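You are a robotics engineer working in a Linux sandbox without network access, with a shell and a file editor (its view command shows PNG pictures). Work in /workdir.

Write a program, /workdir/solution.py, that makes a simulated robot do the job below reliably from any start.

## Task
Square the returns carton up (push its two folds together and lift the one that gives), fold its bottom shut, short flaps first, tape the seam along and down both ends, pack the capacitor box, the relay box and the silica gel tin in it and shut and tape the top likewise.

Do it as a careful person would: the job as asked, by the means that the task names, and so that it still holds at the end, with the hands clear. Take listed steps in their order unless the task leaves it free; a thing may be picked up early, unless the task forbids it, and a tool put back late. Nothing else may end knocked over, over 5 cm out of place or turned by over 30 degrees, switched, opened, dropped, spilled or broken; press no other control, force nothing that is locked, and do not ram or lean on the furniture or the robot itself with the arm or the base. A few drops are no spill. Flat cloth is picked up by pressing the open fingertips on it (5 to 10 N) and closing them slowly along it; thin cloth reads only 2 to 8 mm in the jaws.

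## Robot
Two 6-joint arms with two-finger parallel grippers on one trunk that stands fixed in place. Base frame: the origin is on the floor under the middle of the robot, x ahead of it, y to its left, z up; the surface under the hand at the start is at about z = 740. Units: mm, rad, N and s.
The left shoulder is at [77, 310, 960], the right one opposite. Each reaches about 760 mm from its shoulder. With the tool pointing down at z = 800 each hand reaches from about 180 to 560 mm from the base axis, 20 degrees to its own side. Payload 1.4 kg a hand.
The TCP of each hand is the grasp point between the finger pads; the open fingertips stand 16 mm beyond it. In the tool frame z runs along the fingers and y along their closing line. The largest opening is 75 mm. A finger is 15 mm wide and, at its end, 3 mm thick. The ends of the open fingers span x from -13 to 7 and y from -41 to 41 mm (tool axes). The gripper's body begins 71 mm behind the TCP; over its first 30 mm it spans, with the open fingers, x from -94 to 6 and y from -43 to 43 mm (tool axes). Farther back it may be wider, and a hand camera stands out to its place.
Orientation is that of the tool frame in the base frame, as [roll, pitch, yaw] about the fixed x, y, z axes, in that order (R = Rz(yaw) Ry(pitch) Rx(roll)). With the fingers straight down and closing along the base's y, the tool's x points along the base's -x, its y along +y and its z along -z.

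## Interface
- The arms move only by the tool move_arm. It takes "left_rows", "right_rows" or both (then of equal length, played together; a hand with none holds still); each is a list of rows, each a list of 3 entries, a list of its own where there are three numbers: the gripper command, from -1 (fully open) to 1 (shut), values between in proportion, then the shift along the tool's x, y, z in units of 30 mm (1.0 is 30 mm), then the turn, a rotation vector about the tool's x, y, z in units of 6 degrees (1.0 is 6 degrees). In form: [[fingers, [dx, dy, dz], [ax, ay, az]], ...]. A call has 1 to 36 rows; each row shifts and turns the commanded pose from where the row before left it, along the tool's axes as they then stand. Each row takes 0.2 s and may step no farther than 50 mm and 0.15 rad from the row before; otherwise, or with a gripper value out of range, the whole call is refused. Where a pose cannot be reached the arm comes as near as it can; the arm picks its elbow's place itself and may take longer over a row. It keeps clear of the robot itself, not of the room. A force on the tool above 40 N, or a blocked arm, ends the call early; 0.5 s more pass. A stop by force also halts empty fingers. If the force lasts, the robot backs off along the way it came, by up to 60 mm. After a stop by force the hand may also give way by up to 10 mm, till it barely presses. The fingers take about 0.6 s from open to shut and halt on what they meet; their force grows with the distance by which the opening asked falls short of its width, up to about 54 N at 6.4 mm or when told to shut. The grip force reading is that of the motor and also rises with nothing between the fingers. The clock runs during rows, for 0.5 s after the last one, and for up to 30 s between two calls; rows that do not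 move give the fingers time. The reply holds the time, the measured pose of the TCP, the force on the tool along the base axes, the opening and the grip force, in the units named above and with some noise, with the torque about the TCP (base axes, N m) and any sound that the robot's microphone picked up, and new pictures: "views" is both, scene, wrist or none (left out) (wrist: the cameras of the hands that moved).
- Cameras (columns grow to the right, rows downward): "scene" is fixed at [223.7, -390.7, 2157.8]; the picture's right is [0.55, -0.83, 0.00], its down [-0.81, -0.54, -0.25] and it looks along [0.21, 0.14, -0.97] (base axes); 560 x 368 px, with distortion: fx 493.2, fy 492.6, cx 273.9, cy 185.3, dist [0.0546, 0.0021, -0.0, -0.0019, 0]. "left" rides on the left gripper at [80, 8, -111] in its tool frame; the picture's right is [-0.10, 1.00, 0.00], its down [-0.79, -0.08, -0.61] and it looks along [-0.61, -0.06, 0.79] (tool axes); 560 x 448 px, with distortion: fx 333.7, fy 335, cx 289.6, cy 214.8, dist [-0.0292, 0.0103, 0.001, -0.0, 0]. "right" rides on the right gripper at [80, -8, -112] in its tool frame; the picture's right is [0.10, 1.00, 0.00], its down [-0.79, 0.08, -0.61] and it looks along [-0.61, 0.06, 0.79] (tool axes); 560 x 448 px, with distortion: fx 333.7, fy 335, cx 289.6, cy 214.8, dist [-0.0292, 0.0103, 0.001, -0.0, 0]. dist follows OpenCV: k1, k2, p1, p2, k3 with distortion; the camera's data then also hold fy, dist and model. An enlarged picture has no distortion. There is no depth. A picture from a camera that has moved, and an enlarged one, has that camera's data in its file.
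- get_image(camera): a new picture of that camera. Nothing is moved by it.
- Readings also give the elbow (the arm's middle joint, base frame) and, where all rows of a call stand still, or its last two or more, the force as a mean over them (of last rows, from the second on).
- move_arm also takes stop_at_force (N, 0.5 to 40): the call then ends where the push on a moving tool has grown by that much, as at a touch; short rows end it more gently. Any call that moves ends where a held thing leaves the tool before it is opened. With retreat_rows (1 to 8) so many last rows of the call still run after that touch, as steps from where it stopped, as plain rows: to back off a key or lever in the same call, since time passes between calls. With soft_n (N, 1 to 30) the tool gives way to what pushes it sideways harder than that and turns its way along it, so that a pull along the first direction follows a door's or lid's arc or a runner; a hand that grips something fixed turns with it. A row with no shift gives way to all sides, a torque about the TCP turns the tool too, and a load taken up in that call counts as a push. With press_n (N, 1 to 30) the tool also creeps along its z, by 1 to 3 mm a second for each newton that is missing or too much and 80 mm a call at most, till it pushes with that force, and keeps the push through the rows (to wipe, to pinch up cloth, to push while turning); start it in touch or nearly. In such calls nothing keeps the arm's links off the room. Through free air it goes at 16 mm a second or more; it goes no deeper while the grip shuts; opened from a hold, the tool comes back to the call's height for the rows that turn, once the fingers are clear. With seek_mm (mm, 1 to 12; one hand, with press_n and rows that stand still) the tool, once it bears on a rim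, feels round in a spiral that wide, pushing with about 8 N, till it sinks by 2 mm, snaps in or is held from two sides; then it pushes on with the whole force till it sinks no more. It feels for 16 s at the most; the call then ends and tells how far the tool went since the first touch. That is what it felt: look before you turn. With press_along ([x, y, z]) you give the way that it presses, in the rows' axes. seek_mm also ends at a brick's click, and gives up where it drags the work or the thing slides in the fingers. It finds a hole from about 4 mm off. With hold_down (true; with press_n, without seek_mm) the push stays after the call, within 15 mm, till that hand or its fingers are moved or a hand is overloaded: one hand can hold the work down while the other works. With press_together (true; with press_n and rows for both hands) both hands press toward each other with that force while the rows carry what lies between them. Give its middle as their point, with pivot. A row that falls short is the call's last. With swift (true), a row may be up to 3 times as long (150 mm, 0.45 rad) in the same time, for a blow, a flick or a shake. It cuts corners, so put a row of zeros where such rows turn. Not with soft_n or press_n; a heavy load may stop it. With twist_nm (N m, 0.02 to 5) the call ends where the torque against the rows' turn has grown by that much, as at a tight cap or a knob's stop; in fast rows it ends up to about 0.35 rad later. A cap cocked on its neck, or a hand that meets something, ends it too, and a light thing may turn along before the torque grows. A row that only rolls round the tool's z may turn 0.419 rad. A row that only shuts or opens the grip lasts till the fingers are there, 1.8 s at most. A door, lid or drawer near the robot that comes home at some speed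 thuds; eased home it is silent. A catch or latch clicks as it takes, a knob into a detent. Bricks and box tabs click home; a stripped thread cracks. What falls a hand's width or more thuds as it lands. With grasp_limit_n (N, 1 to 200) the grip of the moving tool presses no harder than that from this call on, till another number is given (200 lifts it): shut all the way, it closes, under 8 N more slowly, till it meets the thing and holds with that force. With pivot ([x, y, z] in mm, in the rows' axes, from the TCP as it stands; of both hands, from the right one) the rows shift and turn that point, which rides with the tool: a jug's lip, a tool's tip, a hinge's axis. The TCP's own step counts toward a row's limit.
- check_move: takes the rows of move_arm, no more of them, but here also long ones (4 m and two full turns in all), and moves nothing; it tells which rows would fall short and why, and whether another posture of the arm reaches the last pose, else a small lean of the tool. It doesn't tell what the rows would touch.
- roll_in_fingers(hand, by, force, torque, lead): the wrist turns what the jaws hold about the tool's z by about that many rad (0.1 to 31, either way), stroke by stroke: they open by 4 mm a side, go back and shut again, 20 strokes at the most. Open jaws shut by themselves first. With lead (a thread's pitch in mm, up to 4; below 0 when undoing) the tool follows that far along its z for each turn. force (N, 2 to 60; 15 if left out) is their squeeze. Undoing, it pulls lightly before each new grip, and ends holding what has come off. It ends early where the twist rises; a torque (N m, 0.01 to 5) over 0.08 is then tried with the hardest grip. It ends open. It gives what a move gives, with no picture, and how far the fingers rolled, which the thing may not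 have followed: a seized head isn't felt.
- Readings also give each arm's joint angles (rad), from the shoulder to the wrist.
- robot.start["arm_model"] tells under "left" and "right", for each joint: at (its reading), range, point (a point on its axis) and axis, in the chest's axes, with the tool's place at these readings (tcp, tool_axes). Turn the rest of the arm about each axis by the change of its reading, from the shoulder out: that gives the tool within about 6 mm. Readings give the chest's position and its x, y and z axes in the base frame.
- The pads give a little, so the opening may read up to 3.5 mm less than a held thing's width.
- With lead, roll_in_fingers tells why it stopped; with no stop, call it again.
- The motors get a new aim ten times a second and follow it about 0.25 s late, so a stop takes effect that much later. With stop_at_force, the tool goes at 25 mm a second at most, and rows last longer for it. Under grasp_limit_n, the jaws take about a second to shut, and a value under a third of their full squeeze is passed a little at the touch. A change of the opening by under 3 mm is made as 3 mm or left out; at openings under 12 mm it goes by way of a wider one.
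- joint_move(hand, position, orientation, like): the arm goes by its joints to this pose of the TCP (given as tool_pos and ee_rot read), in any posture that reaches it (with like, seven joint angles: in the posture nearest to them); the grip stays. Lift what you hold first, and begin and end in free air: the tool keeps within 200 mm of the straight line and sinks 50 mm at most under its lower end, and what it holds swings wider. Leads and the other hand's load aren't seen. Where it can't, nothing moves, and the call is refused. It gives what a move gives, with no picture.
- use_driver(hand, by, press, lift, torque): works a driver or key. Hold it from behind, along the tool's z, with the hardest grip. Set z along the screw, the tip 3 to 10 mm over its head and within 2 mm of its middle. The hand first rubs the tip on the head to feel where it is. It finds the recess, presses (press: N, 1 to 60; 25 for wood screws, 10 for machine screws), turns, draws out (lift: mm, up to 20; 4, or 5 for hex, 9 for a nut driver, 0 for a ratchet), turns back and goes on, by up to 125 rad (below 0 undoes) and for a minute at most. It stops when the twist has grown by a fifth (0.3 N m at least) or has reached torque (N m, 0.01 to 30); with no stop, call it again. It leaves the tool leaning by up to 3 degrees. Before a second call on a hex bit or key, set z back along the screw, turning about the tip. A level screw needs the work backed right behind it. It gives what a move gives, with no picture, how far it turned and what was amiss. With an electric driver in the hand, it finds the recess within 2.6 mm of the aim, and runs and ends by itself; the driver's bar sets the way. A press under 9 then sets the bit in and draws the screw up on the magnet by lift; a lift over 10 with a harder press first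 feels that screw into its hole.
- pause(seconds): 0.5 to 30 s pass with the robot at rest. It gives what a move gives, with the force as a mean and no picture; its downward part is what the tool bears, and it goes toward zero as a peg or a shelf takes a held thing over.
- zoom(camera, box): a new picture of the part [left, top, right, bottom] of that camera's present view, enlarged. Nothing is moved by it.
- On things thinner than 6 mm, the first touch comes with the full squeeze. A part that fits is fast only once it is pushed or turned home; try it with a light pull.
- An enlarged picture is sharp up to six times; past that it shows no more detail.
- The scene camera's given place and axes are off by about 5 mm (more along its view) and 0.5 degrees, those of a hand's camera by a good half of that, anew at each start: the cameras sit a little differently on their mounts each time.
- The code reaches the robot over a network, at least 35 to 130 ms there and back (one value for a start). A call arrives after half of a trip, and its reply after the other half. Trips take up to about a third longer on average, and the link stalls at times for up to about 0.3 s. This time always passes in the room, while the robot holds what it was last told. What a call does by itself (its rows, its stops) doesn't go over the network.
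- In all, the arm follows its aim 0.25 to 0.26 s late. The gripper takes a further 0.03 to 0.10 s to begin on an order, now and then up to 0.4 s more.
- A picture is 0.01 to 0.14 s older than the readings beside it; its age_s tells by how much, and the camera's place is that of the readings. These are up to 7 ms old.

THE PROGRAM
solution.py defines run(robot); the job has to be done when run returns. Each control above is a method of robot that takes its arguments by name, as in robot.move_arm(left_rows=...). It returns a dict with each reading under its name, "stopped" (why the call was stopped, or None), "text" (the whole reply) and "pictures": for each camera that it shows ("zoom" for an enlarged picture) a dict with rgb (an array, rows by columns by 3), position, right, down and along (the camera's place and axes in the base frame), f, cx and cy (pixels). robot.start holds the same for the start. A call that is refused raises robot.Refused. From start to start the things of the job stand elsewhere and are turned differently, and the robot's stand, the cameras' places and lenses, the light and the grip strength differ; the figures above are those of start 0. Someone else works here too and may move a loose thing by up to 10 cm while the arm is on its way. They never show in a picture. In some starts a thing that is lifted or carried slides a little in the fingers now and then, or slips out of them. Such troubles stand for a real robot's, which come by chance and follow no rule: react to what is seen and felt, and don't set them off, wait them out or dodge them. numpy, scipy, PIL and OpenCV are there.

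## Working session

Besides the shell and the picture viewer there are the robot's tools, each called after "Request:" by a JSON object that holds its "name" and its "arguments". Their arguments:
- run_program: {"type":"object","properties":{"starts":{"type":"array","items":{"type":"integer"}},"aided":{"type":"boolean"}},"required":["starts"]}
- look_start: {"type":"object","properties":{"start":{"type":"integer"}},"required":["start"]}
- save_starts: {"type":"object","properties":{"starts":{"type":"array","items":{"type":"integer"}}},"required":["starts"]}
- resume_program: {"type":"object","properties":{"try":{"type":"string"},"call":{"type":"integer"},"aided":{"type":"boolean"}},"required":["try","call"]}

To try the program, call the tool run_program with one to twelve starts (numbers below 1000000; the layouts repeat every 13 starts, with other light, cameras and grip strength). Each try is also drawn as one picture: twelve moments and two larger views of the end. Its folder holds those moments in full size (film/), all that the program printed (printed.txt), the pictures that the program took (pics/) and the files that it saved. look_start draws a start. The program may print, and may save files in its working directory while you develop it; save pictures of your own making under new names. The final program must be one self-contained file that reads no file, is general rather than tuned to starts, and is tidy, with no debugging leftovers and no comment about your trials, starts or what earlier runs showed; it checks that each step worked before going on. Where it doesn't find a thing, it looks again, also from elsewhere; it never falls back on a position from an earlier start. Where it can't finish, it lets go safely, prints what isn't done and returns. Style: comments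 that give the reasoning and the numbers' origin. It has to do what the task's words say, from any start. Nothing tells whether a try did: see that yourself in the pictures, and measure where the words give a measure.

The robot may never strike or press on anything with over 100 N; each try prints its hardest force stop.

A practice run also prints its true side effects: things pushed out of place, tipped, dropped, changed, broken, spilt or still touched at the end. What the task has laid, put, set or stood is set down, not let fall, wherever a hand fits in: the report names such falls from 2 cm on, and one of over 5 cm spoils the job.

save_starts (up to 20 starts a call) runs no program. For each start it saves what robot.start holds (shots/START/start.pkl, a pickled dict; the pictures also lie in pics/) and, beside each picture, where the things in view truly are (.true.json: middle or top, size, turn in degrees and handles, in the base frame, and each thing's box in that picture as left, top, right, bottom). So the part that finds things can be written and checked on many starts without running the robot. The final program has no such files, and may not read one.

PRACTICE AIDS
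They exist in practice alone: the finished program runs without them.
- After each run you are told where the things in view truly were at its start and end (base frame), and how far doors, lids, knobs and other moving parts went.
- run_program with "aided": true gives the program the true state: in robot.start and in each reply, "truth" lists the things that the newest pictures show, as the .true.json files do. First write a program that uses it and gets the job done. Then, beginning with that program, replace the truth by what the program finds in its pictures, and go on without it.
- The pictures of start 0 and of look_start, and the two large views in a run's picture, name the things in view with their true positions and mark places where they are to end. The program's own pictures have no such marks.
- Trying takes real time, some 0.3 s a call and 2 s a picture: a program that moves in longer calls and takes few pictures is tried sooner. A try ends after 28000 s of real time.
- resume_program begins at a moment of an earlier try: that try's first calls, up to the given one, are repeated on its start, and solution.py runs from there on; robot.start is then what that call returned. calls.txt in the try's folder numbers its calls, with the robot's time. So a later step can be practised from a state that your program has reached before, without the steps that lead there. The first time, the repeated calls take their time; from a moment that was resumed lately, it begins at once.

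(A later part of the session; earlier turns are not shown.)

```bash
cd /workdir; cat src/f_job.py
```

```text
# ----------------------------------------------------------------------------- the job
# Places (x, y, yaw) where both hands reach all round the carton, for folding and packing and for
# taping. The best comes first; the others lie ever farther to the right, away from the goods.
FOLD_SPOTS = np.linspace((450, -190, 5), (420, -265, -1), 16)
TAPE_SPOTS = np.linspace((450, -180, 39), (385, -245, 39), 14)
# The wrist can only hold the gun upright if it has taken it with the camera toward the head,
# and for that the gun has to lie like this.
GUN_READY, TAPING = Gun(430, -530, 50), Grasp(15, 1)
# Where a gun that has fallen plate up is turned over: its head points away from the shoulder.
GUN_UPSIDE_DOWN = Gun(480, -540, -20, -1)


class Bench:
    """What is known about the things on the table, and the ways to look at and shift the carton."""

    def __init__(self, robot):
        self.arms = Arms(robot)
        self.eyes = Eyes(self.arms)
        self.carton = self.table = self.gun = self.gun_home = None
        self.goods = {}  # those still on the table, by name; None for one that has not been found
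        self.held = {}  # hand: the thing as it lay when it was picked up, and the hand's hold on it
        self.trial = 0  # how often the present step has failed
        self.missed = 0 * Z  # where a hand last looked for a thing in vain

    @staticmethod
    def expect(condition, trouble):
        if not condition:
            raise Trouble(trouble)

    def confirm(self, seen, where, name):
        """A hand that does not see what it is about to take has it looked for anew.
        If it is then found in the same place, it was only glare that hid it."""
        again, self.missed = np.linalg.norm(where - self.missed) < 15, where * (not seen)
        self.expect(seen or again, "the %s is not where it was" % name)

    def others(self):
        """All that stands on the table besides the carton, as boxes."""
        things = [thing for thing in (self.gun, *self.goods.values()) if thing]
        held = [thing for thing, _ in self.held.values()]
        return self.table.tall + [b for thing in things if thing not in held for b in thing.boxes()]

    def boxes(self):
        return self.others() + self.carton.boxes()

    def gap(self, points):
        """How far places on the table are from all else that is on it."""
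        level = points * vec(1, 1, 0) + (TABLE_Z + 20) * Z
        return np.minimum(self.table.gap(points), box_gaps((level, 0), self.others()))

    def survey(self):
        """The joints' errors put a fingertip off by up to 3 cm, and the scene camera's a thing by up to 2 cm.
        The flat carton, seen by all three cameras, tells both. Then the other things are looked for."""
        arms, eyes = self.arms, self.eyes
        unknown = [box((500, 0, TABLE_Z), (700, 1600, 160)), box((850, -100, 880), (400, 800, 280))]
        in_use = grid(np.arange(260, 720, 50), np.arange(-720, 350, 50))
        eyes.make_way(in_use, unknown)
        eyes.cast = eyes.cast + colour_cast(eyes.view())
        flat = eyes.flat()
        shots = {hand: eyes.shots(hand, flat, unknown) for hand in HANDS}
        eyes.make_way(in_use, unknown)
        self.expect(eyes.flat().off(flat) < 8, "the carton has been moved")
        errors, self.carton, misfit = fit_joints(shots, flat)
        self.expect(misfit < 2.5, "the hands' pictures of the carton do not agree")
        eyes.shift = eyes.shift + self.carton.middle - flat.middle
        for hand in HANDS:
            arms.correct(hand, errors[hand])
        view = eyes.view()
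        self.table = Table(view, self.carton)
        for name in ("relay box", "capacitor box", "silica gel tin"):
            self.goods[name] = self.spot_good(view, name)
        self.find_gun()

    def spot_good(self, view, name):
        floor = box((self.table.near - 200, 0, TABLE_Z + 45), (400, 1600, 2))  # glare on it can pass for a white box
        return self.eyes.good(view, name, self.boxes() + [floor])

    def find_gun(self):
        """The scene camera may not take in the gun's corner of the table, so the right hand looks: first
        where the gun was, then farther out, where it may have fallen. Any glimpse of it is followed up."""
        places = (500, -560), (680, -560), (720, -400), (450, -690), (370, -520), (780, -680), (650, -200)
        spots = ([self.gun.centre] if self.gun else []) + [vec(x, y, TABLE_Z) for x, y in places]
        # Lying, the gun is 58 mm high. After a fall it may stand on its edge.
        boxes = self.boxes() + [box((600, -600, TABLE_Z), (700, 500, 130)), box((770, -580, TABLE_Z), (360, 500, 280))]

        def glimpses():
            for spot in spots:
                yield spot
                if spot is spots[1]:
                    gun, misfit = match_gun(self.eyes.view())
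                    yield from [gun.centre] * int(misfit < 1)

        for spot in glimpses():
            for _ in range(3):
                spot = np.clip(spot, (280, -760, 0), (820, -150, 800))
                view = self.eyes.peer("right", spot, Z, boxes, (250, 350, 450))
                gun, misfit = match_gun(view)
                hub, handle = (view.sees(part).mean() > 0.45 for part in gun.outline())
                if misfit < 0.4 and hub and handle and np.linalg.norm(gun.centre - spot) < 130:
                    self.gun = gun
                    return
                if misfit > 1:
                    break
                spot = gun.centre if hub else gun.at(Gun.HANDLE)
        raise Trouble("the tape gun is not to be found")

    def look(self, *other_states, **steps):
        """Finds the carton again, with the hands out of the way."""
        self.eyes.make_way(self.carton.outline(), self.boxes())
        carton, misfit, view = self.eyes.carton([self.carton, *other_states], self.others(), **steps)
        if misfit > 0.3:
            raise Trouble("the carton is not in the shape that it should have")
        self.carton = carton
        self.table.update(view, carton)
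        return view

    def still_there(self, within=12):
        """Whether the carton is where it was, as far as the arms let it be seen."""
        view = self.eyes.about(self.carton, 45, self.others())
        seen, misfit = fit_outline(view, board_mask(view), self.carton, dict(x=6, y=6))
        return np.linalg.norm(seen.middle - self.carton.middle) < within and misfit < 0.5

    def placed(self, carton, spots):
        """This carton at each of the spots, and well on the table."""
        return [carton.but(x=max(x, self.table.near + 110), y=y, yaw=yaw) for x, y, yaw in spots]

    def free_spot(self, carton, spots=FOLD_SPOTS, enough=20):
        return max(self.placed(carton, spots), key=lambda carton: min(self.gap(carton.rim()).min(), enough))

    @staticmethod
    def touches(carton):
        """Where fingertips may press the carton to shift it, in its own frame: (place, push,
        orientations of the hand), and the pairs of these that go together."""
        leans = list(itertools.product((0, -22, 22), (0, -25, 25)))
        if carton.skew < 35:  # anywhere on top of the flat carton, but well apart
            R = np.array([turn(X, a * DEG) @ turn(Y, b * DEG) @ down(heading) for a, b in leans for heading in range(0, 360, 45)])
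            touches = [(vec(u, v, 10), -Z, R) for u in range(-160, 161, 80) for v in (-100, 0, 100)]
            return touches, [(i, j) for i, j in itertools.permutations(range(len(touches)), 2)
                             if np.linalg.norm(touches[i][0] - touches[j][0]) > 150]
        touches, half = [], vec(124, 89 if carton.pitch else 52, 0)
        for axis, along, sign in itertools.product((X, Y) if carton.pitch else (X,), (0, -0.4, 0.4, -0.75, 0.75), (-1, 1)):
            inward = sign * axis
            # The fingers slant in toward the wall, so that only a tip touches it.
            slant, lean, heading = vec(*itertools.product((24, 38, 52), (0, -22, 22, -45, 45), range(0, 360, 30))).T
            R = turn(np.cross(inward, Z), slant * DEG) @ turn(inward, lean * DEG) @ down(heading)
            touches.append((half * (along * (X + Y - axis) - inward) + (carton.middle[2] - TABLE_Z + 15) * Z, inward, R))
        return touches, [(i, i ^ 1) for i in range(len(touches))]

    def shove_grips(self, way, tried):
        """The two touches that take the carton as far along a way as the arms can go, as
        {hand: (place, push, orientation)}, and that part of the way. Places that were tried in
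        vain count for less."""
        arms, (touches, pairs) = self.arms, self.touches(way[0])
        stages = [(c, out, self.others() + c.boxes()) for c, out in ((way[0], 22), *((c, 0) for c in way))]

        def reach(hand, where, push, R):
            room, score = np.full(len(R), 16.0), np.zeros(len(R))
            for done, (c, out, boxes) in enumerate(stages):
                on = room > 4
                tool = c.frame @ R[on]
                p = c.at(*(where - out * push)) + 8 * Z - tool @ FINGERTIP
                room[on] = np.minimum(room[on], arms.room(hand, p, tool, boxes, 1))
                score = np.where(room > 4, done + room / 20, score)
            # The flat side of a finger holds better on the board than its narrow edge does.
            pick = np.argmax(score - 0.5 * np.abs(R[:, :, 0] @ push) * (score > 0))
            return score[pick], (where, push, R[pick])

        plans, best = [], {hand: [reach(hand, *touch) for touch in touches] for hand in HANDS}
        for i, j in pairs:
            (a, left), (b, right) = best["left"][i], best["right"][j]
            vain = sum(np.allclose(left[0], where) for where in tried)
            off_middle = np.linalg.norm((left[0] + right[0])[:2]) / 2
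            plans.append((min(a, b) * 0.4 ** vain - off_middle / 400, dict(left=left, right=right), way[:int(min(a, b))]))
        for _, grips, part in sorted(plans, key=lambda plan: -plan[0]):
            if len(part) > 1 and ball_gap(*(
                    arms.balls(h, inverse(h, *stack(tip(h, c.frame @ R, c.at(*where)) for c in part))[0], 1)
                    for h, (where, _, R) in grips.items())).min() > 25:
                return grips, part
        return None, []

    def plan_shove(self, goal, tried):
        """Goes straight for the goal; where that gets nowhere, only slides or only turns."""
        now = self.carton
        for slide, spin in ((1, 1), (1, 0), (0, 1)):
            x, y, yaw = slide * (goal.x - now.x), slide * (goal.y - now.y), spin * wrap(goal.yaw - now.yaw)
            length = np.hypot(x, y) + 4 * abs(yaw)
            way = [now.moved(x=t * x, y=t * y, yaw=t * yaw) for t in np.linspace(0, 1, 2 + int(length / 35))]
            tightest = min(self.gap(now.rim()).min(), 0) - 8
            grips, way = self.shove_grips([*itertools.takewhile(lambda c: self.gap(c.rim()).min() > tightest, way)], tried)
            if way and length > 8:
                return grips, way
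        raise Trouble("the hands cannot get at the carton to shift it")

    def both_bear(self, pushes, least):
        """Whether both hands push in these directions, with so much between them. The joints'
        friction shifts a few newtons from one reading to the other."""
        forces = [-self.arms.force(hand) @ push for hand, push in pushes.items()]
        return min(forces) > 1.5 and sum(forces) > least

    def slide(self, grips, way):
        """Takes the carton along a way with two fingertips, which press it with 7.5 N.
        They hold on the board better than the board does on the mat."""
        arms, start = self.arms, way[0]
        flat, extra = start.skew < 35, {hand: 0 * Z for hand in HANDS}

        def poses(c, out=0.0, force=0.0):
            return {h: tip(h, c.frame @ R, c.at(*(where - out * push)) + extra[h], force * c.frame @ push)
                    for h, (where, push, R) in grips.items()}

        arms.travel(poses(start, 22), self.boxes(), dict(left=1, right=1))
        if not self.still_there():
            return
        for hand in HANDS if flat else ():
            level = start.at(*grips[hand][0])[2]
            extra[hand] = (arms.land(hand, level) - level) * Z
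        arms.move(poses(start, 0 if flat else 4), poses(start, force=7.5), step=6, settle=3)
        if self.both_bear({h: start.frame @ push for h, (_, push, _) in grips.items()}, 7):
            offsets = {h: arms.point(h) - start.at(*where) for h, (where, _, _) in grips.items()}
            for self.carton in (*way, way[-1]):
                across = self.carton.frame @ unit(grips["left"][0] - grips["right"][0])
                if not arms.move(poses(self.carton, force=7.5), step=10, swing=0.05):
                    break
                # The soft arms trail by a centimetre or two; that is made up for, but not against each other.
                short = {h: self.carton.at(*grips[h][0]) + offsets[h] - arms.point(h) for h in HANDS}
                for hand in HANDS:
                    change = short[hand] + across * (across @ (short[OTHER[hand]] - short[hand])) / 2
                    if flat:  # downward, a millimetre of the command makes about a newton
                        change[2] = arms.force(hand)[2] - 7.5
                    extra[hand] = np.clip(extra[hand] + 0.6 * change, -30, 30)
            arms.move(poses(self.carton, force=7.5), step=5)
        # The fingertips leave from where they are, so as not to take the carton along.
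        for hand, (where, push, _) in grips.items():
            extra[hand] = arms.point(hand) - self.carton.at(*where)
        arms.move(poses(self.carton, 8), poses(self.carton, 28), step=8)

    def drag(self, hand, middle, radius, way, newtons):
        """A thing that the jaws cannot get at is drawn along a way by the fingertips, which press
        on its top within a radius of its middle."""
        arms, bearing = self.arms, np.arctan2(*(middle - shoulder(hand))[1::-1]) / DEG

        def poses(option, up=0.0):
            share, lean, roll = option
            return [tip(hand, down(bearing, lean, 0, roll), middle + share * radius * unit(way) + done * way + (height + up) * Z, -force * Z)
                    for done, height, force in ((0, 35, 0), (0, 0, 0), (0, 0, newtons), (1, 0, newtons), (1, 0, -5), (1, 40, -5))]

        options = itertools.product((0.5, 1), range(20, 81, 10), (90, -90, 45, -45, 0))
        option = arms.easiest(hand, options, lambda option: poses(option)[:2], self.boxes(), 1, 3)
        arms.travel({hand: poses(option)[0]}, self.boxes(), {hand: 1})
        up = arms.land(hand, middle[2], 60) - middle[2]
        arms.move(*[{hand: pose} for pose in (poses(option, up)[2:] if up > -18 else poses(option)[:1])], step=10)

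    def shove(self, goal, will_do):
        """Slides the carton toward a goal, in as many goes as it takes until its place will do."""
        tried = []
        while not will_do(self.carton):
            if len(tried) > 5:
                raise Trouble("the carton could not be brought to where the hands can work on it")
            before = self.carton
            grips, way = self.plan_shove(goal, tried)
            self.slide(grips, way)
            self.look()
            if self.carton.off(way[-1]) > 0.6 * before.off(way[-1]):
                tried.append(grips["left"][0])

    def stands_at(self, carton, spots):
        """Whether the carton is at one of the spots, more exactly so after a failure."""
        return min(map(carton.off, self.placed(carton, spots))) < (20 if self.trial else 28)

    def bring(self, spots):
        self.shove(self.free_spot(self.carton, spots), lambda carton: self.stands_at(carton, spots))
```

```bash
cd /workdir; cat src/e_eyes.py src/c_things.py
```

```text
class Eyes:
    """Takes pictures and finds the things in them."""

    def __init__(self, arms):
        self.arms = arms
        self.scene = View(arms.robot.start["pictures"]["scene"])
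        self.cast = vec(0, 0, 0)
        self.shift = vec(0, 0, 0)  # from where the scene camera sees things to where the hands find them

    def view(self, points=None):
        """The scene camera's picture: all of it, or enlarged round some points."""
        robot = self.arms.robot
        if points is None:
            picture = robot.get_image(camera="scene")["pictures"]["scene"]
        else:
            p = self.scene.pixels(points.reshape(-1, 3) - self.shift)
            low = np.clip(p.min(0), 0, self.scene.size - 50)
            high = np.clip(p.max(0), low + 50, self.scene.size)
            picture = robot.zoom(camera="scene", box=[int(n) for n in (*low, *high)])["pictures"]["zoom"]
        view = View(picture, self.cast)
        view.position += self.shift
        return self.without_arms(view, 8)

    def without_arms(self, view, margin):
        for hand in HANDS:
            centres, radii = self.arms.balls(hand, inverse(hand, *self.arms.pose(hand))[0])
            view.hidden |= view.drawn([], (centres, radii + margin)) > 0
        return view

    def around(self, centre, radius):
        return self.view(corners(centre, vec(radius, radius, 10), np.eye(3)))

    def about(self, carton, margin, others=()):
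        """The carton with a margin round it. Left out are its contents, other things such as
        the gun's roll, and what is too dark to show a colour."""
        view = self.view(carton.outline() + corners(0, vec(margin, margin, 0), np.eye(3))[:, None, None])
        view.hidden |= view.drawn([corners(*b) for b in others]) > view.drawn(carton.outline())
        view.hidden |= (view.tones()[..., 2] < -1.6) & ~board_mask(view)
        if carton.under == SHUT:
            view.hidden |= view.drawn([corners(carton.middle - 15 * Z, vec(105, 70, 18), carton.frame)]) > 0
        return view

    def from_hand(self, hand):
        arms = self.arms
        view = View(arms.robot.get_image(camera=hand)["pictures"][hand]).carried(arms.as_read(hand), arms.pose(hand))
        view.hidden[320:] = True  # the gripper's rail
        return self.without_arms(view, 3)

    def peer(self, hand, target, normal, boxes, distances):
        """A hand's picture of a place on a surface, taken as squarely as the arm allows.
        The place comes to lie in the clear part of the picture, just beyond the fingertips."""
        arms = self.arms
        heading, lean, side, distance = vec(*itertools.product(range(-120, 121, 15), range(-15, 76, 15), (0, -20, 20), distances)).T
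        R = down(heading, lean, side)
        p = target - distance[:, None] * (R @ vec(-0.3, 0, 1))
        eye = p + R @ CAMERA - target
        room = arms.room(hand, p, R, boxes, -1, arms.balls(OTHER[hand]))
        effort = np.abs(inverse(hand, p, R)[0] - arms.joints(hand)).max(-1)
        best = np.argmax(np.minimum(4 * room, 60) + 70 * (eye @ normal) / np.linalg.norm(eye, axis=1) - 3 * effort - distance / 15)
        arms.travel({hand: (p[best], R[best])}, boxes, {hand: -1})
        return self.from_hand(hand)

    def sight(self, balls, points):
        """For each point, by how much the scene camera's line of sight to it clears the balls."""
        rays = points - self.scene.position
        rays /= np.linalg.norm(rays, axis=-1, keepdims=True)
        centres = balls[0] - self.scene.position
        aside = np.sqrt(np.maximum((centres ** 2).sum(-1)[..., None] - (centres @ rays.T) ** 2, 0))
        return (aside - balls[1][:, None]).min(-2)

    def make_way(self, points, boxes, hands=HANDS, wanted=None):
        """Parks those hands that hide any of the points, or that come within 7 cm of the balls
        where the other arm is wanted next, as near by as will do."""
        arms, goals, points = self.arms, {}, points.reshape(-1, 3)

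        def bother(balls):
            return 30 * (self.sight(balls, points) < 25).mean(-1) + (np.maximum(70 - ball_gap(balls, wanted), 0) if wanted else 0)

        for hand in hands:
            if bother(arms.balls(hand)):
                parks = [(shoulder(hand) + turn(Z, bearing * DEG) @ vec(out, 0, up), down(bearing, lean))
                         for bearing in SIDE[hand] * vec(-15, 0, 20, 40, 60, 75)
                         for out, up, lean in ((260, 40, 0), (330, 90, 25))]
                p, R = stack(parks)
                q = inverse(hand, p, R)[0]
                cramped = arms.room(hand, p, R, boxes) < 10
                goal = parks[np.argmin(1000 * cramped + bother(arms.balls(hand, q)) + np.abs(q - arms.joints(hand)).max(-1))]
                if np.linalg.norm(goal[0] - arms.command[hand][0]) > 1:
                    goals[hand] = goal
        if goals:
            arms.travel(goals, boxes)

    def shots(self, hand, flat, boxes):
        """Six pictures of the flat carton by one hand, in postures as unlike as can be, each with the pose as read."""
        arms, shots = self.arms, []
        self.make_way(flat.outline() + 150 * Z, boxes, [OTHER[hand]])
        heading, lean, side, distance = vec(*itertools.product(range(-120, 121, 20), range(-15, 76, 15), range(-40, 41, 20), (190, 280))).T
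        R = down(heading, lean, side)
        p = flat.at(-60 * SIDE[hand], 0, 0) - distance[:, None] * (R @ vec(-0.35, 0, 1))
        usable = (arms.room(hand, p, R, boxes, -1, arms.balls(OTHER[hand])) > 14) & ((R @ vec(-0.7, 0, 0.7))[:, 2] < -0.45)
        if usable.sum() < 6:
            raise Trouble("the %s hand cannot get a look at the carton" % hand)
        q = inverse(hand, p[usable], R[usable])[0]
        postures = [q[np.abs(q - q.mean(0)).sum(1).argmax()]]
        while len(postures) < 6:
            postures.append(q[np.linalg.norm(q[:, None] - postures, axis=-1).min(1).argmax()])
        while postures:
            posture = postures.pop(np.abs(postures - arms.joints(hand)).max(1).argmin())
            arms.travel({hand: forward(hand, posture)[:2]}, boxes, {hand: -1})
            arms.wait(0.5)
            shots.append((self.from_hand(hand).carried(arms.pose(hand), arms.as_read(hand)), arms.as_read(hand)))
        return shots

    def carton(self, guesses, others, **steps):
        """The carton that fits best, from guesses at its state, with its misfit and the picture.
        Where it is not near the first guess, it is looked for all over the table."""
        steps = dict(x=6, y=6, yaw=3, **steps)
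        view = self.about(guesses[0], 70, others)
        best = *fit_outline(view, board_mask(view), guesses[0], steps), view
        if best[1] > 0.18:
            view = self.view()
            x, y, _ = card_patch(view, guesses[0].middle[2] - TABLE_Z).mean(0)
            fits = [fit_outline(view, board_mask(view), guess.but(x=x, y=y).moved(yaw=yaw), steps)
                    for guess in guesses for yaw in (0, -40, 40)]
            guess = min(fits, key=lambda fit: fit[1])[0]
            view = self.about(guess, 50, others)
            best = min(best, (*fit_outline(view, board_mask(view), guess, steps), view), key=lambda fit: fit[1])
        return best

    def flat(self):
        guess = guess_flat(self.view())
        view = self.about(guess, 30)
        flat, misfit = fit_outline(view, board_mask(view), guess, dict(x=5, y=5, yaw=2))
        if misfit > 0.15:
            raise Trouble("there is no flat carton in sight")
        return slot_side(view, flat)

    def off_seam(self, carton, roller):
        """The carton, and how far to the side of its seam the gun's roller is, by the band of tape that
        runs round it. Both are found in the same picture, so the camera's own error drops out."""
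        view = self.view(np.vstack([*carton.outline(), corners(roller, vec(60, 60, 0), np.eye(3))]))
        carton = fit_outline(view, board_mask(view), carton, dict(x=4, y=4, yaw=2))[0]
        middle = roller - carton.v * ((roller - carton.middle) @ carton.v)
        places = middle + grid(np.arange(0.0, 14), np.arange(-85.0, 86), 0) @ carton.frame.T
        red = np.clip(view.sample(view.tones()[..., 0], places).mean(0) / 0.12, -1, 1)
        # The band is 48 mm wide. Only its near edge stands out, against the mat: 20 mm of that, then 40 mm of red.
        match = np.correlate(red, np.r_[-np.ones(20), np.ones(40)] / 60, "valid")
        return carton, match.argmax() - 38 if match.max() > 0.8 else (roller - middle) @ carton.v

    def tail(self, hand, carton, boxes):
        """How long a stretch of tape there is on the end wall next to this hand."""
        end = -SIDE[hand] * carton.u
        middle = carton.at(0, 0, carton.top()) + 124 * end
        view = self.peer(hand, middle - 40 * Z, end, boxes, (100, 150))
        taped = tape_along(view, middle + grid(np.arange(-45.0, 135), np.arange(-60.0, 60), 0) @ [-Z, carton.v, end])
        return max((len(list(rows)) for tape, rows in itertools.groupby(taped) if tape), default=0)

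    def good(self, view, name, others):
        """A good on the table. The best match in the whole picture is checked in an enlarged one;
        if it fails there, the next best is tried. None if none holds."""
        hidden, size = view.hidden.copy(), Good.SIZES[name]
        view.hidden |= view.drawn([corners(*b) for b in others]) > 0
        guess, found = Good(name, vec(490, 70, TABLE_Z + 6 + size[2]), 0), (None, 0.3)
        for _ in range(3):
            rough = match_rim(view, guess, 330, 2.5, 88)[0]
            found = max(found, match_rim(self.around(rough.top, 85), rough, 20, 1.2), key=lambda match: match[1])
            if found[1] > 0.6:
                break
            view.hidden |= view.drawn([corners(*rough.boxes()[0])]) > 0
        view.hidden = hidden
        return found[0]


# ----------------------------------------------------------------------------- the things
NEAR, RIGHT, FAR, LEFT = range(4)  # the carton's sides, as seen from the robot at a yaw of 0
OPEN, SHUT = (0, 0, 0, 0), (90, 90, 90, 90)
CIRCLE = turn(Z, np.arange(32) * np.pi / 16) @ X


def frame_of(y, z):
    return np.c_[np.cross(y, z), y, z]


def corners(centre, half, R):
    return centre + (np.array(list(itertools.product((-1, 1), repeat=3))) * half) @ R.T


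class Carton:
    """The carton, resting on the table with the middle of its walls over (x, y). Its creases
    are 240 and 170 mm apart, its walls 100 mm high, its flaps 85 mm long, its board 4 mm thick.
    At a yaw of 0 its long walls run from left to right (u). pitch: 0 lying with the end to be
    worked on toward the robot, 90 with that end up. skew: the angle between its walls, 2 when
    flat. flaps, under: how far the flaps of that end and of the other one are folded in."""

    def __init__(self, x, y, yaw, pitch=90.0, skew=90.0, flaps=OPEN, under=OPEN):
        skew = min(max(skew, 2), 178)
        self.state = dict(x=x, y=y, yaw=yaw, pitch=pitch, skew=skew, flaps=flaps, under=under)
        self.__dict__.update(self.state)
        self.u = turn(Z, yaw * DEG) @ -Y
        self.v = np.cross(Z, self.u)
        self.frame = np.c_[self.u, self.v, Z]
        self.axes = turn(self.u, -pitch * DEG) @ np.c_[self.u, Z, -self.v]
        long, short = 120 * self.u, 85 * self.axes @ vec(np.cos(skew * DEG), np.sin(skew * DEG), 0)
        self.creases = np.array([-long - short, long - short, long + short, short - long])
        self.middle = vec(x, y, 0)
        self.middle[2] = TABLE_Z - self.outline()[..., 2].min()

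    def but(self, **changes):
        return Carton(**{**self.state, **changes})

    def moved(self, **by):
        return self.but(**{name: self.state[name] + change for name, change in by.items()})

    def off(self, other):
        """How far it is from another pose, with a degree of yaw counted as 4 mm."""
        return np.linalg.norm([self.x - other.x, self.y - other.y, 4 * wrap(self.yaw - other.yaw)])

    def way_to(self, goal, count):
        by = {name: goal.state[name] - self.state[name] for name in ("x", "y", "yaw", "skew")}
        return [self.moved(**{name: t * change for name, change in by.items()}) for t in np.linspace(0, 1, count)]

    def at(self, u, v, height):
        return vec(self.x, self.y, TABLE_Z + height) + u * self.u + v * self.v

    def flap(self, side, angle=None, end=1):
        """The middle of a flap's hinge, half of that hinge as a vector, the direction from the
        hinge to the flap's free edge, and the normal in which the flap moves as it folds in."""
        a, b = self.creases[side], self.creases[(side + 1) % 4]
        angle = ((self.flaps if end > 0 else self.under)[side] if angle is None else angle) * DEG
        up, inward = end * self.axes[:, 2], np.cross(self.axes[:, 2], unit(b - a))
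        # The short flaps hinge one thickness lower, so as to lie under the long ones.
        hinge = self.middle + (a + b) / 2 + (47 if side % 2 else 51) * up - 2 * inward
        return (hinge, (b - a) / 2, np.cos(angle) * up + np.sin(angle) * inward,
                np.cos(angle) * inward - np.sin(angle) * up)

    def flap_box(self, side, end=1):
        hinge, half, out, normal = self.flap(side, end=end)
        return box(hinge + 42.5 * out, (2 * np.linalg.norm(half), 4, 85), frame_of(normal, out))

    def boxes(self, without=None):
        """Walls and flaps as boxes; `without` leaves out that side's flap of the working end."""
        boxes = [self.flap_box(side, end) for side in range(4) for end in (1, -1) if (side, end) != (without, 1)]
        for side in range(4):
            hinge, half, up, inward = self.flap(side, 0)
            boxes.append(box(hinge - up * ((hinge - self.middle) @ up), (2 * np.linalg.norm(half) + 8, 4, 100), frame_of(inward, up)))
        return boxes

    def outline(self):
        return np.array([corners(*b) for b in self.boxes()])

    def well(self):
        """All that is not inside the open carton, up to the height of its flaps."""
        height = self.top() + 83
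        return [box(self.at(218 * u, 183 * v, height / 2), (600 - 400 * abs(u), 600 - 400 * abs(v), height), self.frame)
                for u, v in ((1, 0), (-1, 0), (0, 1), (0, -1))]

    def rim(self):
        """Points all over its walls and flaps, some 30 mm apart."""
        flaps = [self.flap(side, end=end) for side in range(4) for end in (1, -1)]
        along = np.linspace(-1, 1, 8)[:, None]
        return np.vstack([hinge + along * half + reach * out for hinge, half, out, _ in flaps for reach in (-25, 0, 30, 60, 85)])

    def top(self):
        """The height of the long flaps' outer faces above the table, once they are shut."""
        return self.middle[2] - TABLE_Z + 53

    def pinch(self, side, along, slant, flip, askew=0.0, back=0.0):
        """The pose of jaws that hold a flap 64 mm from its hinge and `along` from its middle.
        The fingers point at the hinge, turned by `slant` within the flap's plane and by `askew`
        out of it. `back` draws them off the flap: over its free edge, or over its side if they lie along it."""
        hinge, half, out, _ = self.flap(side)
        aim, normal = self.flap(side, self.flaps[side] + askew)[2:]
        sideways = unit(half) * np.sin(slant * DEG)
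        z = sideways - aim * np.cos(slant * DEG)
        away = out - 0.6 * sideways if abs(slant) < 70 else -z
        return hinge + 64 * out + along * unit(half) + back * away, frame_of(flip * normal, z)

    def bent(self, side, angle):
        return self.but(flaps=tuple(angle if i == side else a for i, a in enumerate(self.flaps)))


class Good:
    """One of the things to be packed, by the middle of its top face and its yaw."""
    SIZES = {"capacitor box": vec(110, 54, 42), "relay box": vec(100, 48, 36), "silica gel tin": vec(52, 52, 47)}

    def __init__(self, name, top, yaw):
        self.name, self.top, self.yaw, self.size = name, top, yaw, self.SIZES[name]
        self.round = self.size[0] == self.size[1]

    def moved(self, x=0.0, y=0.0, yaw=0.0):
        return Good(self.name, self.top + vec(x, y, 0), self.yaw + yaw)

    def boxes(self):
        return [box(self.top - Z * self.size[2] / 2, self.size, turn(Z, self.yaw * DEG))]

    def pose(self, hold, up=0.0):
        """The hand's pose for a hold (heading, lean, side), with the fingertips 24 mm below the top."""
        heading, lean, side = hold
        return self.top + (up - 8) * Z, down(self.yaw + heading, lean, side)

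    def balls(self, hold):
        """The good in the tool's frame, once it is held."""
        middles = np.outer((-1, 0, 1), X) * (self.size[0] - self.size[1]) / 2 + (8 - self.size[2] / 2) * Z
        return np.c_[middles @ down(0, hold[1]), [30] * 3]

    def rim(self):
        """Points round the top face, from its middle, and their outward normals, side by side."""
        if self.round:
            return 25.6 * CIRCLE, CIRCLE
        axes, along = turn(Z, self.yaw * DEG), np.linspace(-0.85, 0.85, 8)[:, None]
        sides = [(X, Y), (Y, -X), (-X, -Y), (-Y, X)]
        points = np.vstack([(normal + along * way) * self.size / 2 for normal, way in sides])
        return points @ axes.T, np.repeat([normal for normal, _ in sides], 8, 0) @ axes.T

    def edges(self, eye):
        """Points on those edges that an eye sees, from the middle of the top face, and the ways that they run."""
        (rim, normals), height = self.rim(), self.size[2] * Z
        facing = ((eye - self.top - rim) * normals).sum(1) > 15
        # Upright edges lie where one side is in sight and the next is not, and at the corner between two such sides.
        turns = np.flatnonzero((facing | np.roll(facing, 1)) & (np.arange(32) % 8 == 0) if not self.round else facing != np.roll(facing, 1))
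        posts = rim[turns] if self.round else (normals[turns] + normals[turns - 1]) @ turn(Z, self.yaw * DEG) * self.size / 2 @ turn(Z, -self.yaw * DEG)
        upright = (posts[:, None] - np.linspace(0.15, 0.85, 6)[:, None] * height).reshape(-1, 3)
        ways = np.cross(Z, normals)
        return np.vstack([rim, rim[facing] - height, upright]), np.vstack([ways, ways[facing], np.tile(Z, (len(upright), 1))])


class Gun:
    """The tape gun. In its own frame x runs from the handle to the head and z is up as it lies on its
    side plate; the sizes were measured in the pictures. Plate up (side = -1), it is its mirror image."""
    HUB, HANDLE, ROLLER = vec(33, 11, 27), vec(-90, -17, 0), vec(139, -49, 0)
    BALLS = vec([-138, -17, 0, 20], [-100, -17, 0, 20], [105, -30, 0, 28], [139, -49, 0, 26],
                *[[33 + 30 * x, 11 + 30 * y, 0, 29] for x, y, _ in CIRCLE[::4]])

    def __init__(self, x, y, yaw, side=1, up=0.0):
        self.x, self.y, self.yaw, self.side = x, y, yaw, side
        self.centre, self.axes = vec(x, y, TABLE_Z + 29 + up), turn(Z, yaw * DEG)

    def at(self, points):
        return self.centre + (points * vec(1, self.side, 1)) @ self.axes.T

    def moved(self, x=0.0, y=0.0, yaw=0.0, up=0.0):
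        return Gun(self.x + x, self.y + y, self.yaw + yaw, self.side, up)

    def near(self, other, mm, degrees):
        return self.side == other.side and np.linalg.norm(other.centre - self.centre) < mm and abs(wrap(other.yaw - self.yaw)) < degrees

    def way_to(self, goal):
        return [self.moved(t * (goal.x - self.x), t * (goal.y - self.y), t * wrap(goal.yaw - self.yaw)) for t in np.linspace(0, 1, 7)]

    def boxes(self):
        parts = ((33, 11, 0), (108, 108, 58)), ((120, -35, 0), (65, 55, 58)), (self.HANDLE, (130, 21, 29))
        return [box(self.at(middle), size, self.axes) for middle, size in parts]

    def circle(self, radius):
        """Points round the hub, on the roll's upper face. Where the plate is up, it covers them up to y = 26."""
        points = self.HUB + radius * CIRCLE
        return self.at(points if self.side > 0 else points[points[:, 1] > 24])

    def outline(self):
        """Its red parts: the hub of the roll and the handle, of which the plate may cover 17 mm."""
        covered = 8.5 * (self.side < 0) * X
        return [self.circle(36), corners(self.at(self.HANDLE - covered), vec(65, 10.5, 14.5) - covered, self.axes)]

    def pose(self, grasp, up=0.0):
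        return self.at(grasp.at) + up * Z, self.axes @ grasp.axes


class Grasp:
    """The hand on the gun's handle, in the gun's frame. The fingers are tilted toward the head,
    and to the side; facing is 1 with the hand's camera toward the head, and -1 the other way round."""

    def __init__(self, tilt, facing, side=0.0, along=-62):
        self.at = vec(along, -17, -2)
        self.axes = turn(X, -side * DEG) @ frame_of(-facing * Y, turn(Y, -tilt * DEG) @ -Z)

    def in_tool(self, points):
        return (points - self.at) @ self.axes

    def balls(self):
        return np.c_[self.in_tool(Gun.BALLS[:, :3]), Gun.BALLS[:, 3]]
```

```bash
cd /workdir; cat src/h_taping.py src/j_job.py
```

```text
class Strip:
    """Lays one strip of tape, with the gun in the right hand. Stations are (u, height, swing): the place of
    the roller's axis from the middle of the carton's top, and how far the handle leans to the left.
    The roller's radius is 12 mm."""
    ROLLER = TAPING.in_tool(Gun.ROLLER)
    WEIGHTS = (TAPING.in_tool(vec(15, -8, 0)), 4), (vec(-44, 0, -70), 4)  # the gun and the hand
    # Tape sticks within some 13 mm of the seam and from 4 N on. Where it does not, these are tried: (aside, harder).
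    SEARCH = (-10, 0.6), (10, 0.6), (-20, 1.0), (20, 1.0), (0, 1.6)

    def __init__(self, job, carton):
        self.job, self.arms, self.carton = job, job.arms, carton
        self.error = vec(0, 0, 0)  # where the roller is read to be, less where it is on the carton
        self.trim = self.free = vec(0, 0, 0)  # what the command needs beyond that; what it needs in free air
        self.begun = False

    def aim(self, u, height, swing):
        """Where the roller should be read to be. Pressed on the top, the gun yields sideways by 4 mm in the fingers."""
        return vec(u, np.interp(swing, (-8, 15), (0, 4.5)), height) + self.error

    def pose(self, u, height, swing, force=0 * X):
        carton = self.carton
        R = carton.frame @ turn(Y, -swing * DEG) @ np.c_[-Z, X, -Y] @ TAPING.axes
        where = carton.at(*(self.aim(u, height, swing) + self.trim + carton.top() * Z))
        return place("right", R, self.ROLLER, where, carton.frame @ force, self.WEIGHTS)

    def read(self):
        carton = self.carton
        return (self.arms.point("right", self.ROLLER) - carton.at(0, 0, carton.top())) @ carton.frame

    def go(self, *stations, step=8):
        """Gives by how much the roller falls short of the last station."""
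        self.arms.move(*[{"right": self.pose(*station)} for station in stations], step=step, settle=2)
        self.job.mind_gun()
        return self.aim(*stations[-1][:3]) - self.read()

    def lift(self, *stations, step=8):
        """Goes on through free air."""
        self.trim = vec(self.free[0], self.trim[1], self.free[2])
        self.go(*stations, step=step)

    def press(self, normal, newtons, station, pull=1.2):
        """Goes to a station on a face, against the tape's pull. The soft wrist trails and strays, which is made
        up for as it goes. Returns False if the roller has dropped off the face."""
        short = self.go((*station, -newtons * normal + pull * np.cross(normal, Y)))
        depth = short @ normal
        if depth > 10 and pull > 0:
            return False
        self.job.expect(np.abs(short).max() < 40, "the roller has lost its way on the carton")
        self.trim = np.clip(self.trim + vec(0.5, 0.8, 0.5) * (short - depth * normal), -25, 25)
        self.error -= 0.7 * depth * normal
        return True

    def roll(self, normal, newtons, stations):
        """Rolls along a face. While the tape sticks, it is heard to rip off the roll every 20 mm; where it falls
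        silent, the roller goes back and tries anew. Gives where the face ended under it, if it did."""
        sounds, search, aside, harder = self.arms.sounds, list(self.SEARCH), 0, 0
        heard, lost, i, mark = 0, 0, 1, self.read()
        while i < len(stations):
            rips, before = sounds.count("rip"), self.read()
            if not self.press(normal, newtons + harder, stations[i]):
                return before
            if sounds.count("rip") > rips:
                if i >= lost:
                    search, aside = list(self.SEARCH), 0
                heard, mark = i, self.read()
            elif np.linalg.norm(self.read() - mark) > 27 and search:
                by, harder = search.pop(0)
                lost, i = max(lost, i), max(heard - 1, 0)
                u, height, swing = stations[i]
                here = self.read() - self.error + 14 * normal
                self.lift((here[0], here[2], swing))
                self.error[1] += by - aside
                aside = by
                self.go((u + 14 * normal[0], height + 14 * normal[2], swing))
                self.touch_down(normal, newtons + harder, stations[i])
                mark = self.read()
            i += 1

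    def touch_down(self, normal, newtons, station):
        self.begun = True
        for share in (0.7, 1):
            self.press(normal, share * newtons, station, pull=0)

    def first_part(self, boxes):
        """Up the right end and along the seam to near its middle."""
        self.arms.travel({"right": self.pose(172, -66, -8)}, boxes)
        self.trim = self.free = self.go((172, -68, -8))
        self.carton, aside = self.job.eyes.off_seam(self.carton, self.arms.point("right", self.ROLLER))
        self.error[1] = self.read()[1] - aside
        self.job.expect(abs(self.error[1]) < 32, "the tape gun has turned in the fingers")
        self.go((146, -68, -8))
        # Much more than 5 N would push the carton from under the left hand.
        self.touch_down(X, 4.8, (136, -68, -8))
        self.roll(X, 4.8, [(136, height, -8) for height in range(-68, -7, 12)])
        self.trim[1] += 6  # the joints' friction now holds the roller back the other way
        self.lift((134, 10, -6, -2.5 * X), (126, 22, -3, -1.5 * X), (112, 23, 0, -1.2 * X))
        self.touch_down(Z, 5, (112, 12, 2))
        self.job.expect(self.roll(Z, 5, [(112, 12, 2)] + [(u, 12, 8) for u in (90, 68, 46, 25)]) is None, "the roller has left the carton")
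        self.press(Z, 6, (25, 12, 8), pull=-0.5)

    def second_part(self):
        """On along the seam and down the left end."""
        way = [(u, 12, np.interp(u, (-112, 0), (52, 12))) for u in (25, 0, -25, -50, -72, -94, *range(-112, -190, -10))]
        # The roller drops off the far edge when its axis is 4 to 14 mm beyond, which tells where that edge is.
        edge = self.roll(Z, 5, way)
        self.job.expect(edge is not None and abs(edge[0] + 129) < 50, "the roller has left the carton")
        self.error[0] = edge[0] + 129
        self.lift((-150, -6, 52, -1.2 * Z), (-142, -8, 52, -1.2 * Z))
        self.touch_down(-X, 4.6, (-136, -9, 52))
        self.roll(-X, 4.8, [(-136, height, 52) for height in (-9, -22, -34, -46, -58, -67)])

    def break_off(self):
        """Drawn away by some 10 cm, the tape snaps."""
        u, _, height = self.read() - self.error
        if u > 0:
            self.lift((u + 25, height + 20, 0), (u + 45, 45, 5), (250, 45, 12), step=12)
        else:
            self.lift((u - 34, height + 10 + 30 * (u > -125), 45), (-215, max(height, 0) + 10, 32), (-205, 55, 22), step=12)
        return u


class Taping(Bench):
    """Handles the tape gun."""

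    def take_gun(self, grasp, newtons=200):
        arms = self.arms
        arms.travel({"right": self.gun.pose(grasp, 70)}, self.boxes(), {"right": -0.6})
        view = self.eyes.from_hand("right")
        # The camera looks along the gun at a slant: glare bleaches it, and its height has to be fitted too.
        view.hidden |= view.rgb.min(-1) > 215
        gun, misfit = fit_outline(view, red_mask(view), self.gun, dict(x=4, y=4, yaw=2, up=3))
        seen = misfit < 0.45 and gun.near(self.gun, 45, 20)
        self.confirm(seen, self.gun.centre, "tape gun")
        self.gun = gun = gun.moved(up=np.clip(gun.centre[2] - TABLE_Z - 31, -2, 8)) if seen else self.gun
        self.gun_home = self.gun_home or gun
        arms.move({"right": gun.pose(grasp, 50)}, step=15)
        self.expect(arms.move({"right": gun.pose(grasp, 10)}, step=5, stop_at_force=14), "a finger came down on the tape gun")
        arms.move({"right": gun.pose(grasp)}, step=5)
        arms.fingers({"right": 1}, 4 if newtons > 20 else 7, grasp_limit_n=newtons)
        self.mind_gun()

    def lift_gun(self, grasp):
        self.take_gun(grasp)
        self.held["right"], self.arms.load["right"] = (self.gun, grasp), grasp.balls()
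        self.arms.move({"right": self.gun.pose(grasp, 28)}, step=8)
        self.mind_gun()

    def mind_gun(self):
        self.expect(17 < self.arms.width("right") < 27, "the tape gun is not in the hand")  # its handle is 21 mm thick

    def put_gun(self, gun, grasp):
        arms = self.arms
        arms.move({"right": gun.pose(grasp, -3)}, step=5)
        arms.fingers({"right": -0.6})
        self.held.pop("right", None)
        arms.load["right"], self.gun = NOTHING, gun
        arms.move({"right": gun.pose(grasp, 70)})

    def flip_gun(self):
        """Pinched lightly near the end of its handle, the gun pivots between the pads. It is raised until it
        hangs head down, and the hand swings over to its other side. There it grips hard and lays the gun down."""
        arms, before, after = self.arms, Grasp(20, -1, along=-104), Grasp(28, 1, along=-104)
        self.take_gun(before, 11)
        gun, goal = self.gun, Gun(GUN_READY.x, GUN_READY.y, GUN_READY.yaw, -self.gun.side)
        way = [(gun.at(before.at + vec(ahead, 0, up)), gun.axes @ Grasp(tilt, -1).axes)
               for ahead, up, tilt in ((15, 100, 25), (70, 200, 40), (160, 262, 60), (170, 275, 80))]
        arms.move(*[{"right": pose} for pose in way], step=12, swing=0.06, settle=5)
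        arms.fingers({"right": 1}, 4, grasp_limit_n=200)
        self.held["right"], arms.load["right"] = (goal, after), after.balls()
        self.mind_gun()
        arms.travel({"right": goal.pose(after, 50)}, self.boxes(), step=25)
        self.mind_gun()
        self.put_gun(goal, after)

    def carry_gun(self, goal):
        """Moves the gun to a goal, lying on its side and just clear of the table. Where one grasp does not reach
        all the way, the gun is set down and taken anew. After a fall it may have to be drawn nearer or turned over."""
        options = vec(*itertools.product(range(-45, 46, 15), (-1, 1), range(-20, 21, 10)))
        for _ in range(9):
            gun = self.gun
            if gun.near(goal, 25, 10):
                return
            if gun.near(GUN_UPSIDE_DOWN, 25, 10):
                self.flip_gun()
                self.find_gun()
                continue
            # Where the plate is up, it covers the root of the handle.
            grasps = [Grasp(*option, -62 if gun.side > 0 else -88) for option in options]
            way, boxes = gun.way_to(goal if gun.side > 0 else GUN_UPSIDE_DOWN), self.table.tall + self.carton.boxes()
            gaps = [box_gaps((place.at(Gun.BALLS[:, :3]), Gun.BALLS[:, 3]), boxes).min() for place in way]
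            rooms = [self.arms.room("right", *stack(place.pose(grasp, up) for grasp in grasps), boxes + place.boxes()[:2], -0.6)
                     .clip(max=gap - min(gaps[0], 0) + 12) for place, gap in zip(way, gaps) for up in (0, 70)]
            rooms = np.minimum.accumulate(rooms)[1::2].clip(max=12)
            # The hand's camera sees the gun best when the fingers lean toward its head.
            worth = (rooms > 0) * (np.arange(len(way))[:, None] + 1) * 10 + rooms - np.abs(options - vec(25, -1, 0)) @ vec(0.05, 1, 0.2)
            last, best = np.unravel_index(worth.argmax(), worth.shape)
            if last and rooms[last, best] > 0:
                self.lift_gun(grasps[best])
                self.arms.move(*[{"right": place.pose(grasps[best], 28)} for place in self.gun.way_to(way[last])], step=15)
                self.mind_gun()
                self.put_gun(way[last], grasps[best])
            else:
                way = GUN_READY.at(Gun.HUB) - gun.at(Gun.HUB)
                self.drag("right", gun.at(Gun.HUB), 38, way * min(1, 170 / np.linalg.norm(way)), 18)
                self.find_gun()
        raise Trouble("the tape gun cannot be brought to its place")

    def return_gun(self):
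        self.carry_gun(self.gun_home)
        self.find_gun()
        self.expect(self.gun.near(self.gun_home, 32, 15), "the tape gun is not back in its place")

    def taped(self):
        """Whether tape covers the seam and runs down both ends. A full tail is 60 mm long;
        those of the top run into those of the bottom."""
        seam = seam_taped(self.look(), self.carton)
        tails = [self.eyes.tail(hand, self.carton, self.boxes()) for hand in HANDS]
        return seam and min(tails) > (94 if self.carton.under == SHUT else 50)

    def hold_down(self, place, orientations, grip, stations):
        """The left hand presses on the carton's top, through stations (height, force). It gives the poses
        that take it off again. The soft wrist gives way at a slant, so the command has to move along that
        slant while the force grows or wanes; else the fingertips would take the carton along."""
        arms, carton = self.arms, self.carton

        def poses(R, top=carton.at(*place, carton.top()), stations=stations):
            return [tip("left", R, top + height * Z, -force * Z) for height, force in stations]

        R = arms.easiest("left", orientations, poses, [], grip, 5)
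        return poses(R), lambda: poses(R, arms.point("left"), ((0, -6), (45, -6)))

    def tape(self):
        """The left hand presses the long flaps shut, astride the seam, while the right one tapes. Once the
        tape holds them, it leaves the seam to the roller and holds the carton down beside it."""
        arms, shut = self.arms, self.carton.flaps == SHUT
        if shut and self.taped():
            return
        self.bring(TAPE_SPOTS)
        self.carry_gun(GUN_READY)
        carton = self.carton
        stations = ((75, -9), (4, -9), (4, 20)) if shut else ((85, 0), (45, 0), (20, 6), (5, 16), (2, 20))
        astride, leave = self.hold_down((-35, 0), [down(carton.yaw - 90, lean) for lean in (44, 50, 56, 62)], -1, stations)
        arms.travel({"left": astride[0]}, self.boxes(), {"left": -0.25 if shut else -1})
        self.expect(self.still_there(), "the carton has been moved")
        arms.move(*[{"left": pose} for pose in astride[1:-1]], step=6)
        arms.grip["left"] = -0.25  # nearer to the seam, the fingertips have more leverage
        arms.move({"left": astride[-1]}, step=3, settle=2)
        height = arms.point("left")[2] - TABLE_Z - carton.top()
        self.expect(-12 < height < 17 and self.still_there(20), "the flaps do not go flat")
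        self.lift_gun(TAPING)
        strip, boxes = Strip(self, carton.but(flaps=SHUT)), self.others() + carton.but(flaps=SHUT).boxes()
        rips = arms.sounds.count("rip")
        try:
            strip.first_part(boxes)
            self.expect(arms.sounds.count("rip") > rips + 3, "the tape does not stick")
            self.carton = strip.carton
            orientations = [down(carton.yaw - 90, lean, -30) for lean in (38, 45, 52, 59)]
            beside, leave_beside = self.hold_down((-75, 66), orientations, 1, ((45, -9), (2, -9), (2, 17)))
            arms.move(*[{"left": pose} for pose in leave()], step=8)
            arms.fingers({"left": 1})
            leave = leave_beside
            arms.move(*[{"left": pose} for pose in beside], step=8, settle=2)
            strip.second_part()
        finally:
            # While the tape still joins the gun to the carton, the left hand must not let go.
            at_left = strip.begun and arms.width("right") > 17 and strip.break_off() <= 0
            arms.move(*[{"left": pose} for pose in leave()], step=8)
            if at_left:
                self.eyes.make_way(carton.outline(), boxes, ["left"])
                strip.go((-120, 75, 22), (40, 70, 12), (190, 45, 12), step=25)
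        arms.travel({"right": self.gun.pose(TAPING, 28)}, boxes)
        self.mind_gun()
        self.put_gun(self.gun, TAPING)
        self.expect(self.taped(), "the tape does not cover the seam and both ends")


class Job(Folding, Taping, Packing):
    """The steps of the job, and what is done when one of them fails."""

    def steps(self):
        def shut(end):
            return [("fold the %s's short flaps" % end, self.fold_short_flaps),
                    ("fold the %s's far flap" % end, lambda: self.fold_long_flap(FAR)),
                    ("fold the %s's near flap" % end, lambda: self.fold_long_flap(NEAR)),
                    ("tape the %s" % end, self.tape)]

        return [("find the things", self.survey), ("open the carton", self.square_up), ("stand it up", self.stand_up),
                ("square it up", self.true_up), *shut("bottom"), ("turn it over", self.turn_over),
                *[("pack the " + name, lambda name=name: self.pack(name)) for name in Good.SIZES],
                *shut("top"), ("put the tape gun back", self.return_gun)]

    def back_off(self, hand):
        """Takes a hand straight away from whatever it is near, by the way that frees it best."""
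        arms = self.arms
        p, R = arms.pose(hand)
        ways = [length * way for length in (0, 60, 120, 200) for way in (Z, -R[:, 2], unit(Z - R[:, 2]))]

        def worth(by):
            q, spare = inverse(hand, *stack((p + t * by, R) for t in (0.25, 0.5, 0.75, 1)))
            gaps = arm_gaps(hand, arms.balls(hand, q), self.boxes()).min(-1)
            return min(gaps[-1], 25) + min(gaps.min(), 0) + 1000 * min(spare.min() - 0.02, 0) - 0.02 * np.linalg.norm(by)

        arms.move({hand: (p, R)}, step=10)
        arms.move({hand: (p + max(ways, key=worth), R)}, step=10, stop_at_force=15)

    def let_go(self):
        """Frees both hands. What they carry is set down where it was picked up."""
        arms = self.arms
        arms.wait(1.5)  # jaws that have lost their hold take a second to shut
        arms.unsure.update(HANDS)
        for hand in HANDS:
            if hand in self.held and arms.width(hand) < 10:
                del self.held[hand]
                arms.load[hand] = NOTHING
        for hand in sorted(HANDS, key=lambda hand: hand not in self.held):
            if hand not in self.held and arms.grip[hand] > 0 and arms.width(hand) > 1:
                arms.fingers({hand: max(0.6 - arms.width(hand) / 37.5, -1)})
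            self.back_off(hand)
        for hand, (thing, hold) in list(self.held.items()):
            arms.travel({hand: thing.pose(hold, 40)}, self.boxes(), step=25)
            if isinstance(thing, Gun):
                self.put_gun(thing, hold)
            else:
                self.put_good(hand, thing, hold, [thing.pose(hold, 70)])

    def recover(self):
        """Finds out anew where the carton and the gun are."""
        carton = self.carton
        if carton.flaps == carton.under == OPEN and carton.skew > 35:
            self.look(carton.but(pitch=0), carton.but(pitch=90), carton.but(pitch=0, skew=2), skew=8)
        elif carton.skew > 35 and SHUT not in (carton.flaps, carton.under):
            self.look(skew=5)
        else:
            self.look()
        self.find_gun()

    def attempt(self, name, step):
        for self.trial in (0, 1, 2, 3, 4, 4, 4):
            try:
                if self.trial and self.gun:
                    self.let_go()
                    self.recover()
                step()
                return True
            except (Trouble, self.arms.robot.Refused) as trouble:
                print("Trying to %s: %s." % (name, trouble))
        return False

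    def stand_back(self):
        if self.gun:
            self.let_go()
            self.eyes.make_way(self.carton.outline(), self.boxes())


def run(robot):
    job = Job(robot)
    steps = job.steps()
    undone = [name for name, _ in itertools.dropwhile(lambda step: job.attempt(*step), steps)]
    job.attempt("stand back", job.stand_back)
    print("Not done: %s." % ", ".join(undone) if undone else "The carton is packed and taped.")
```

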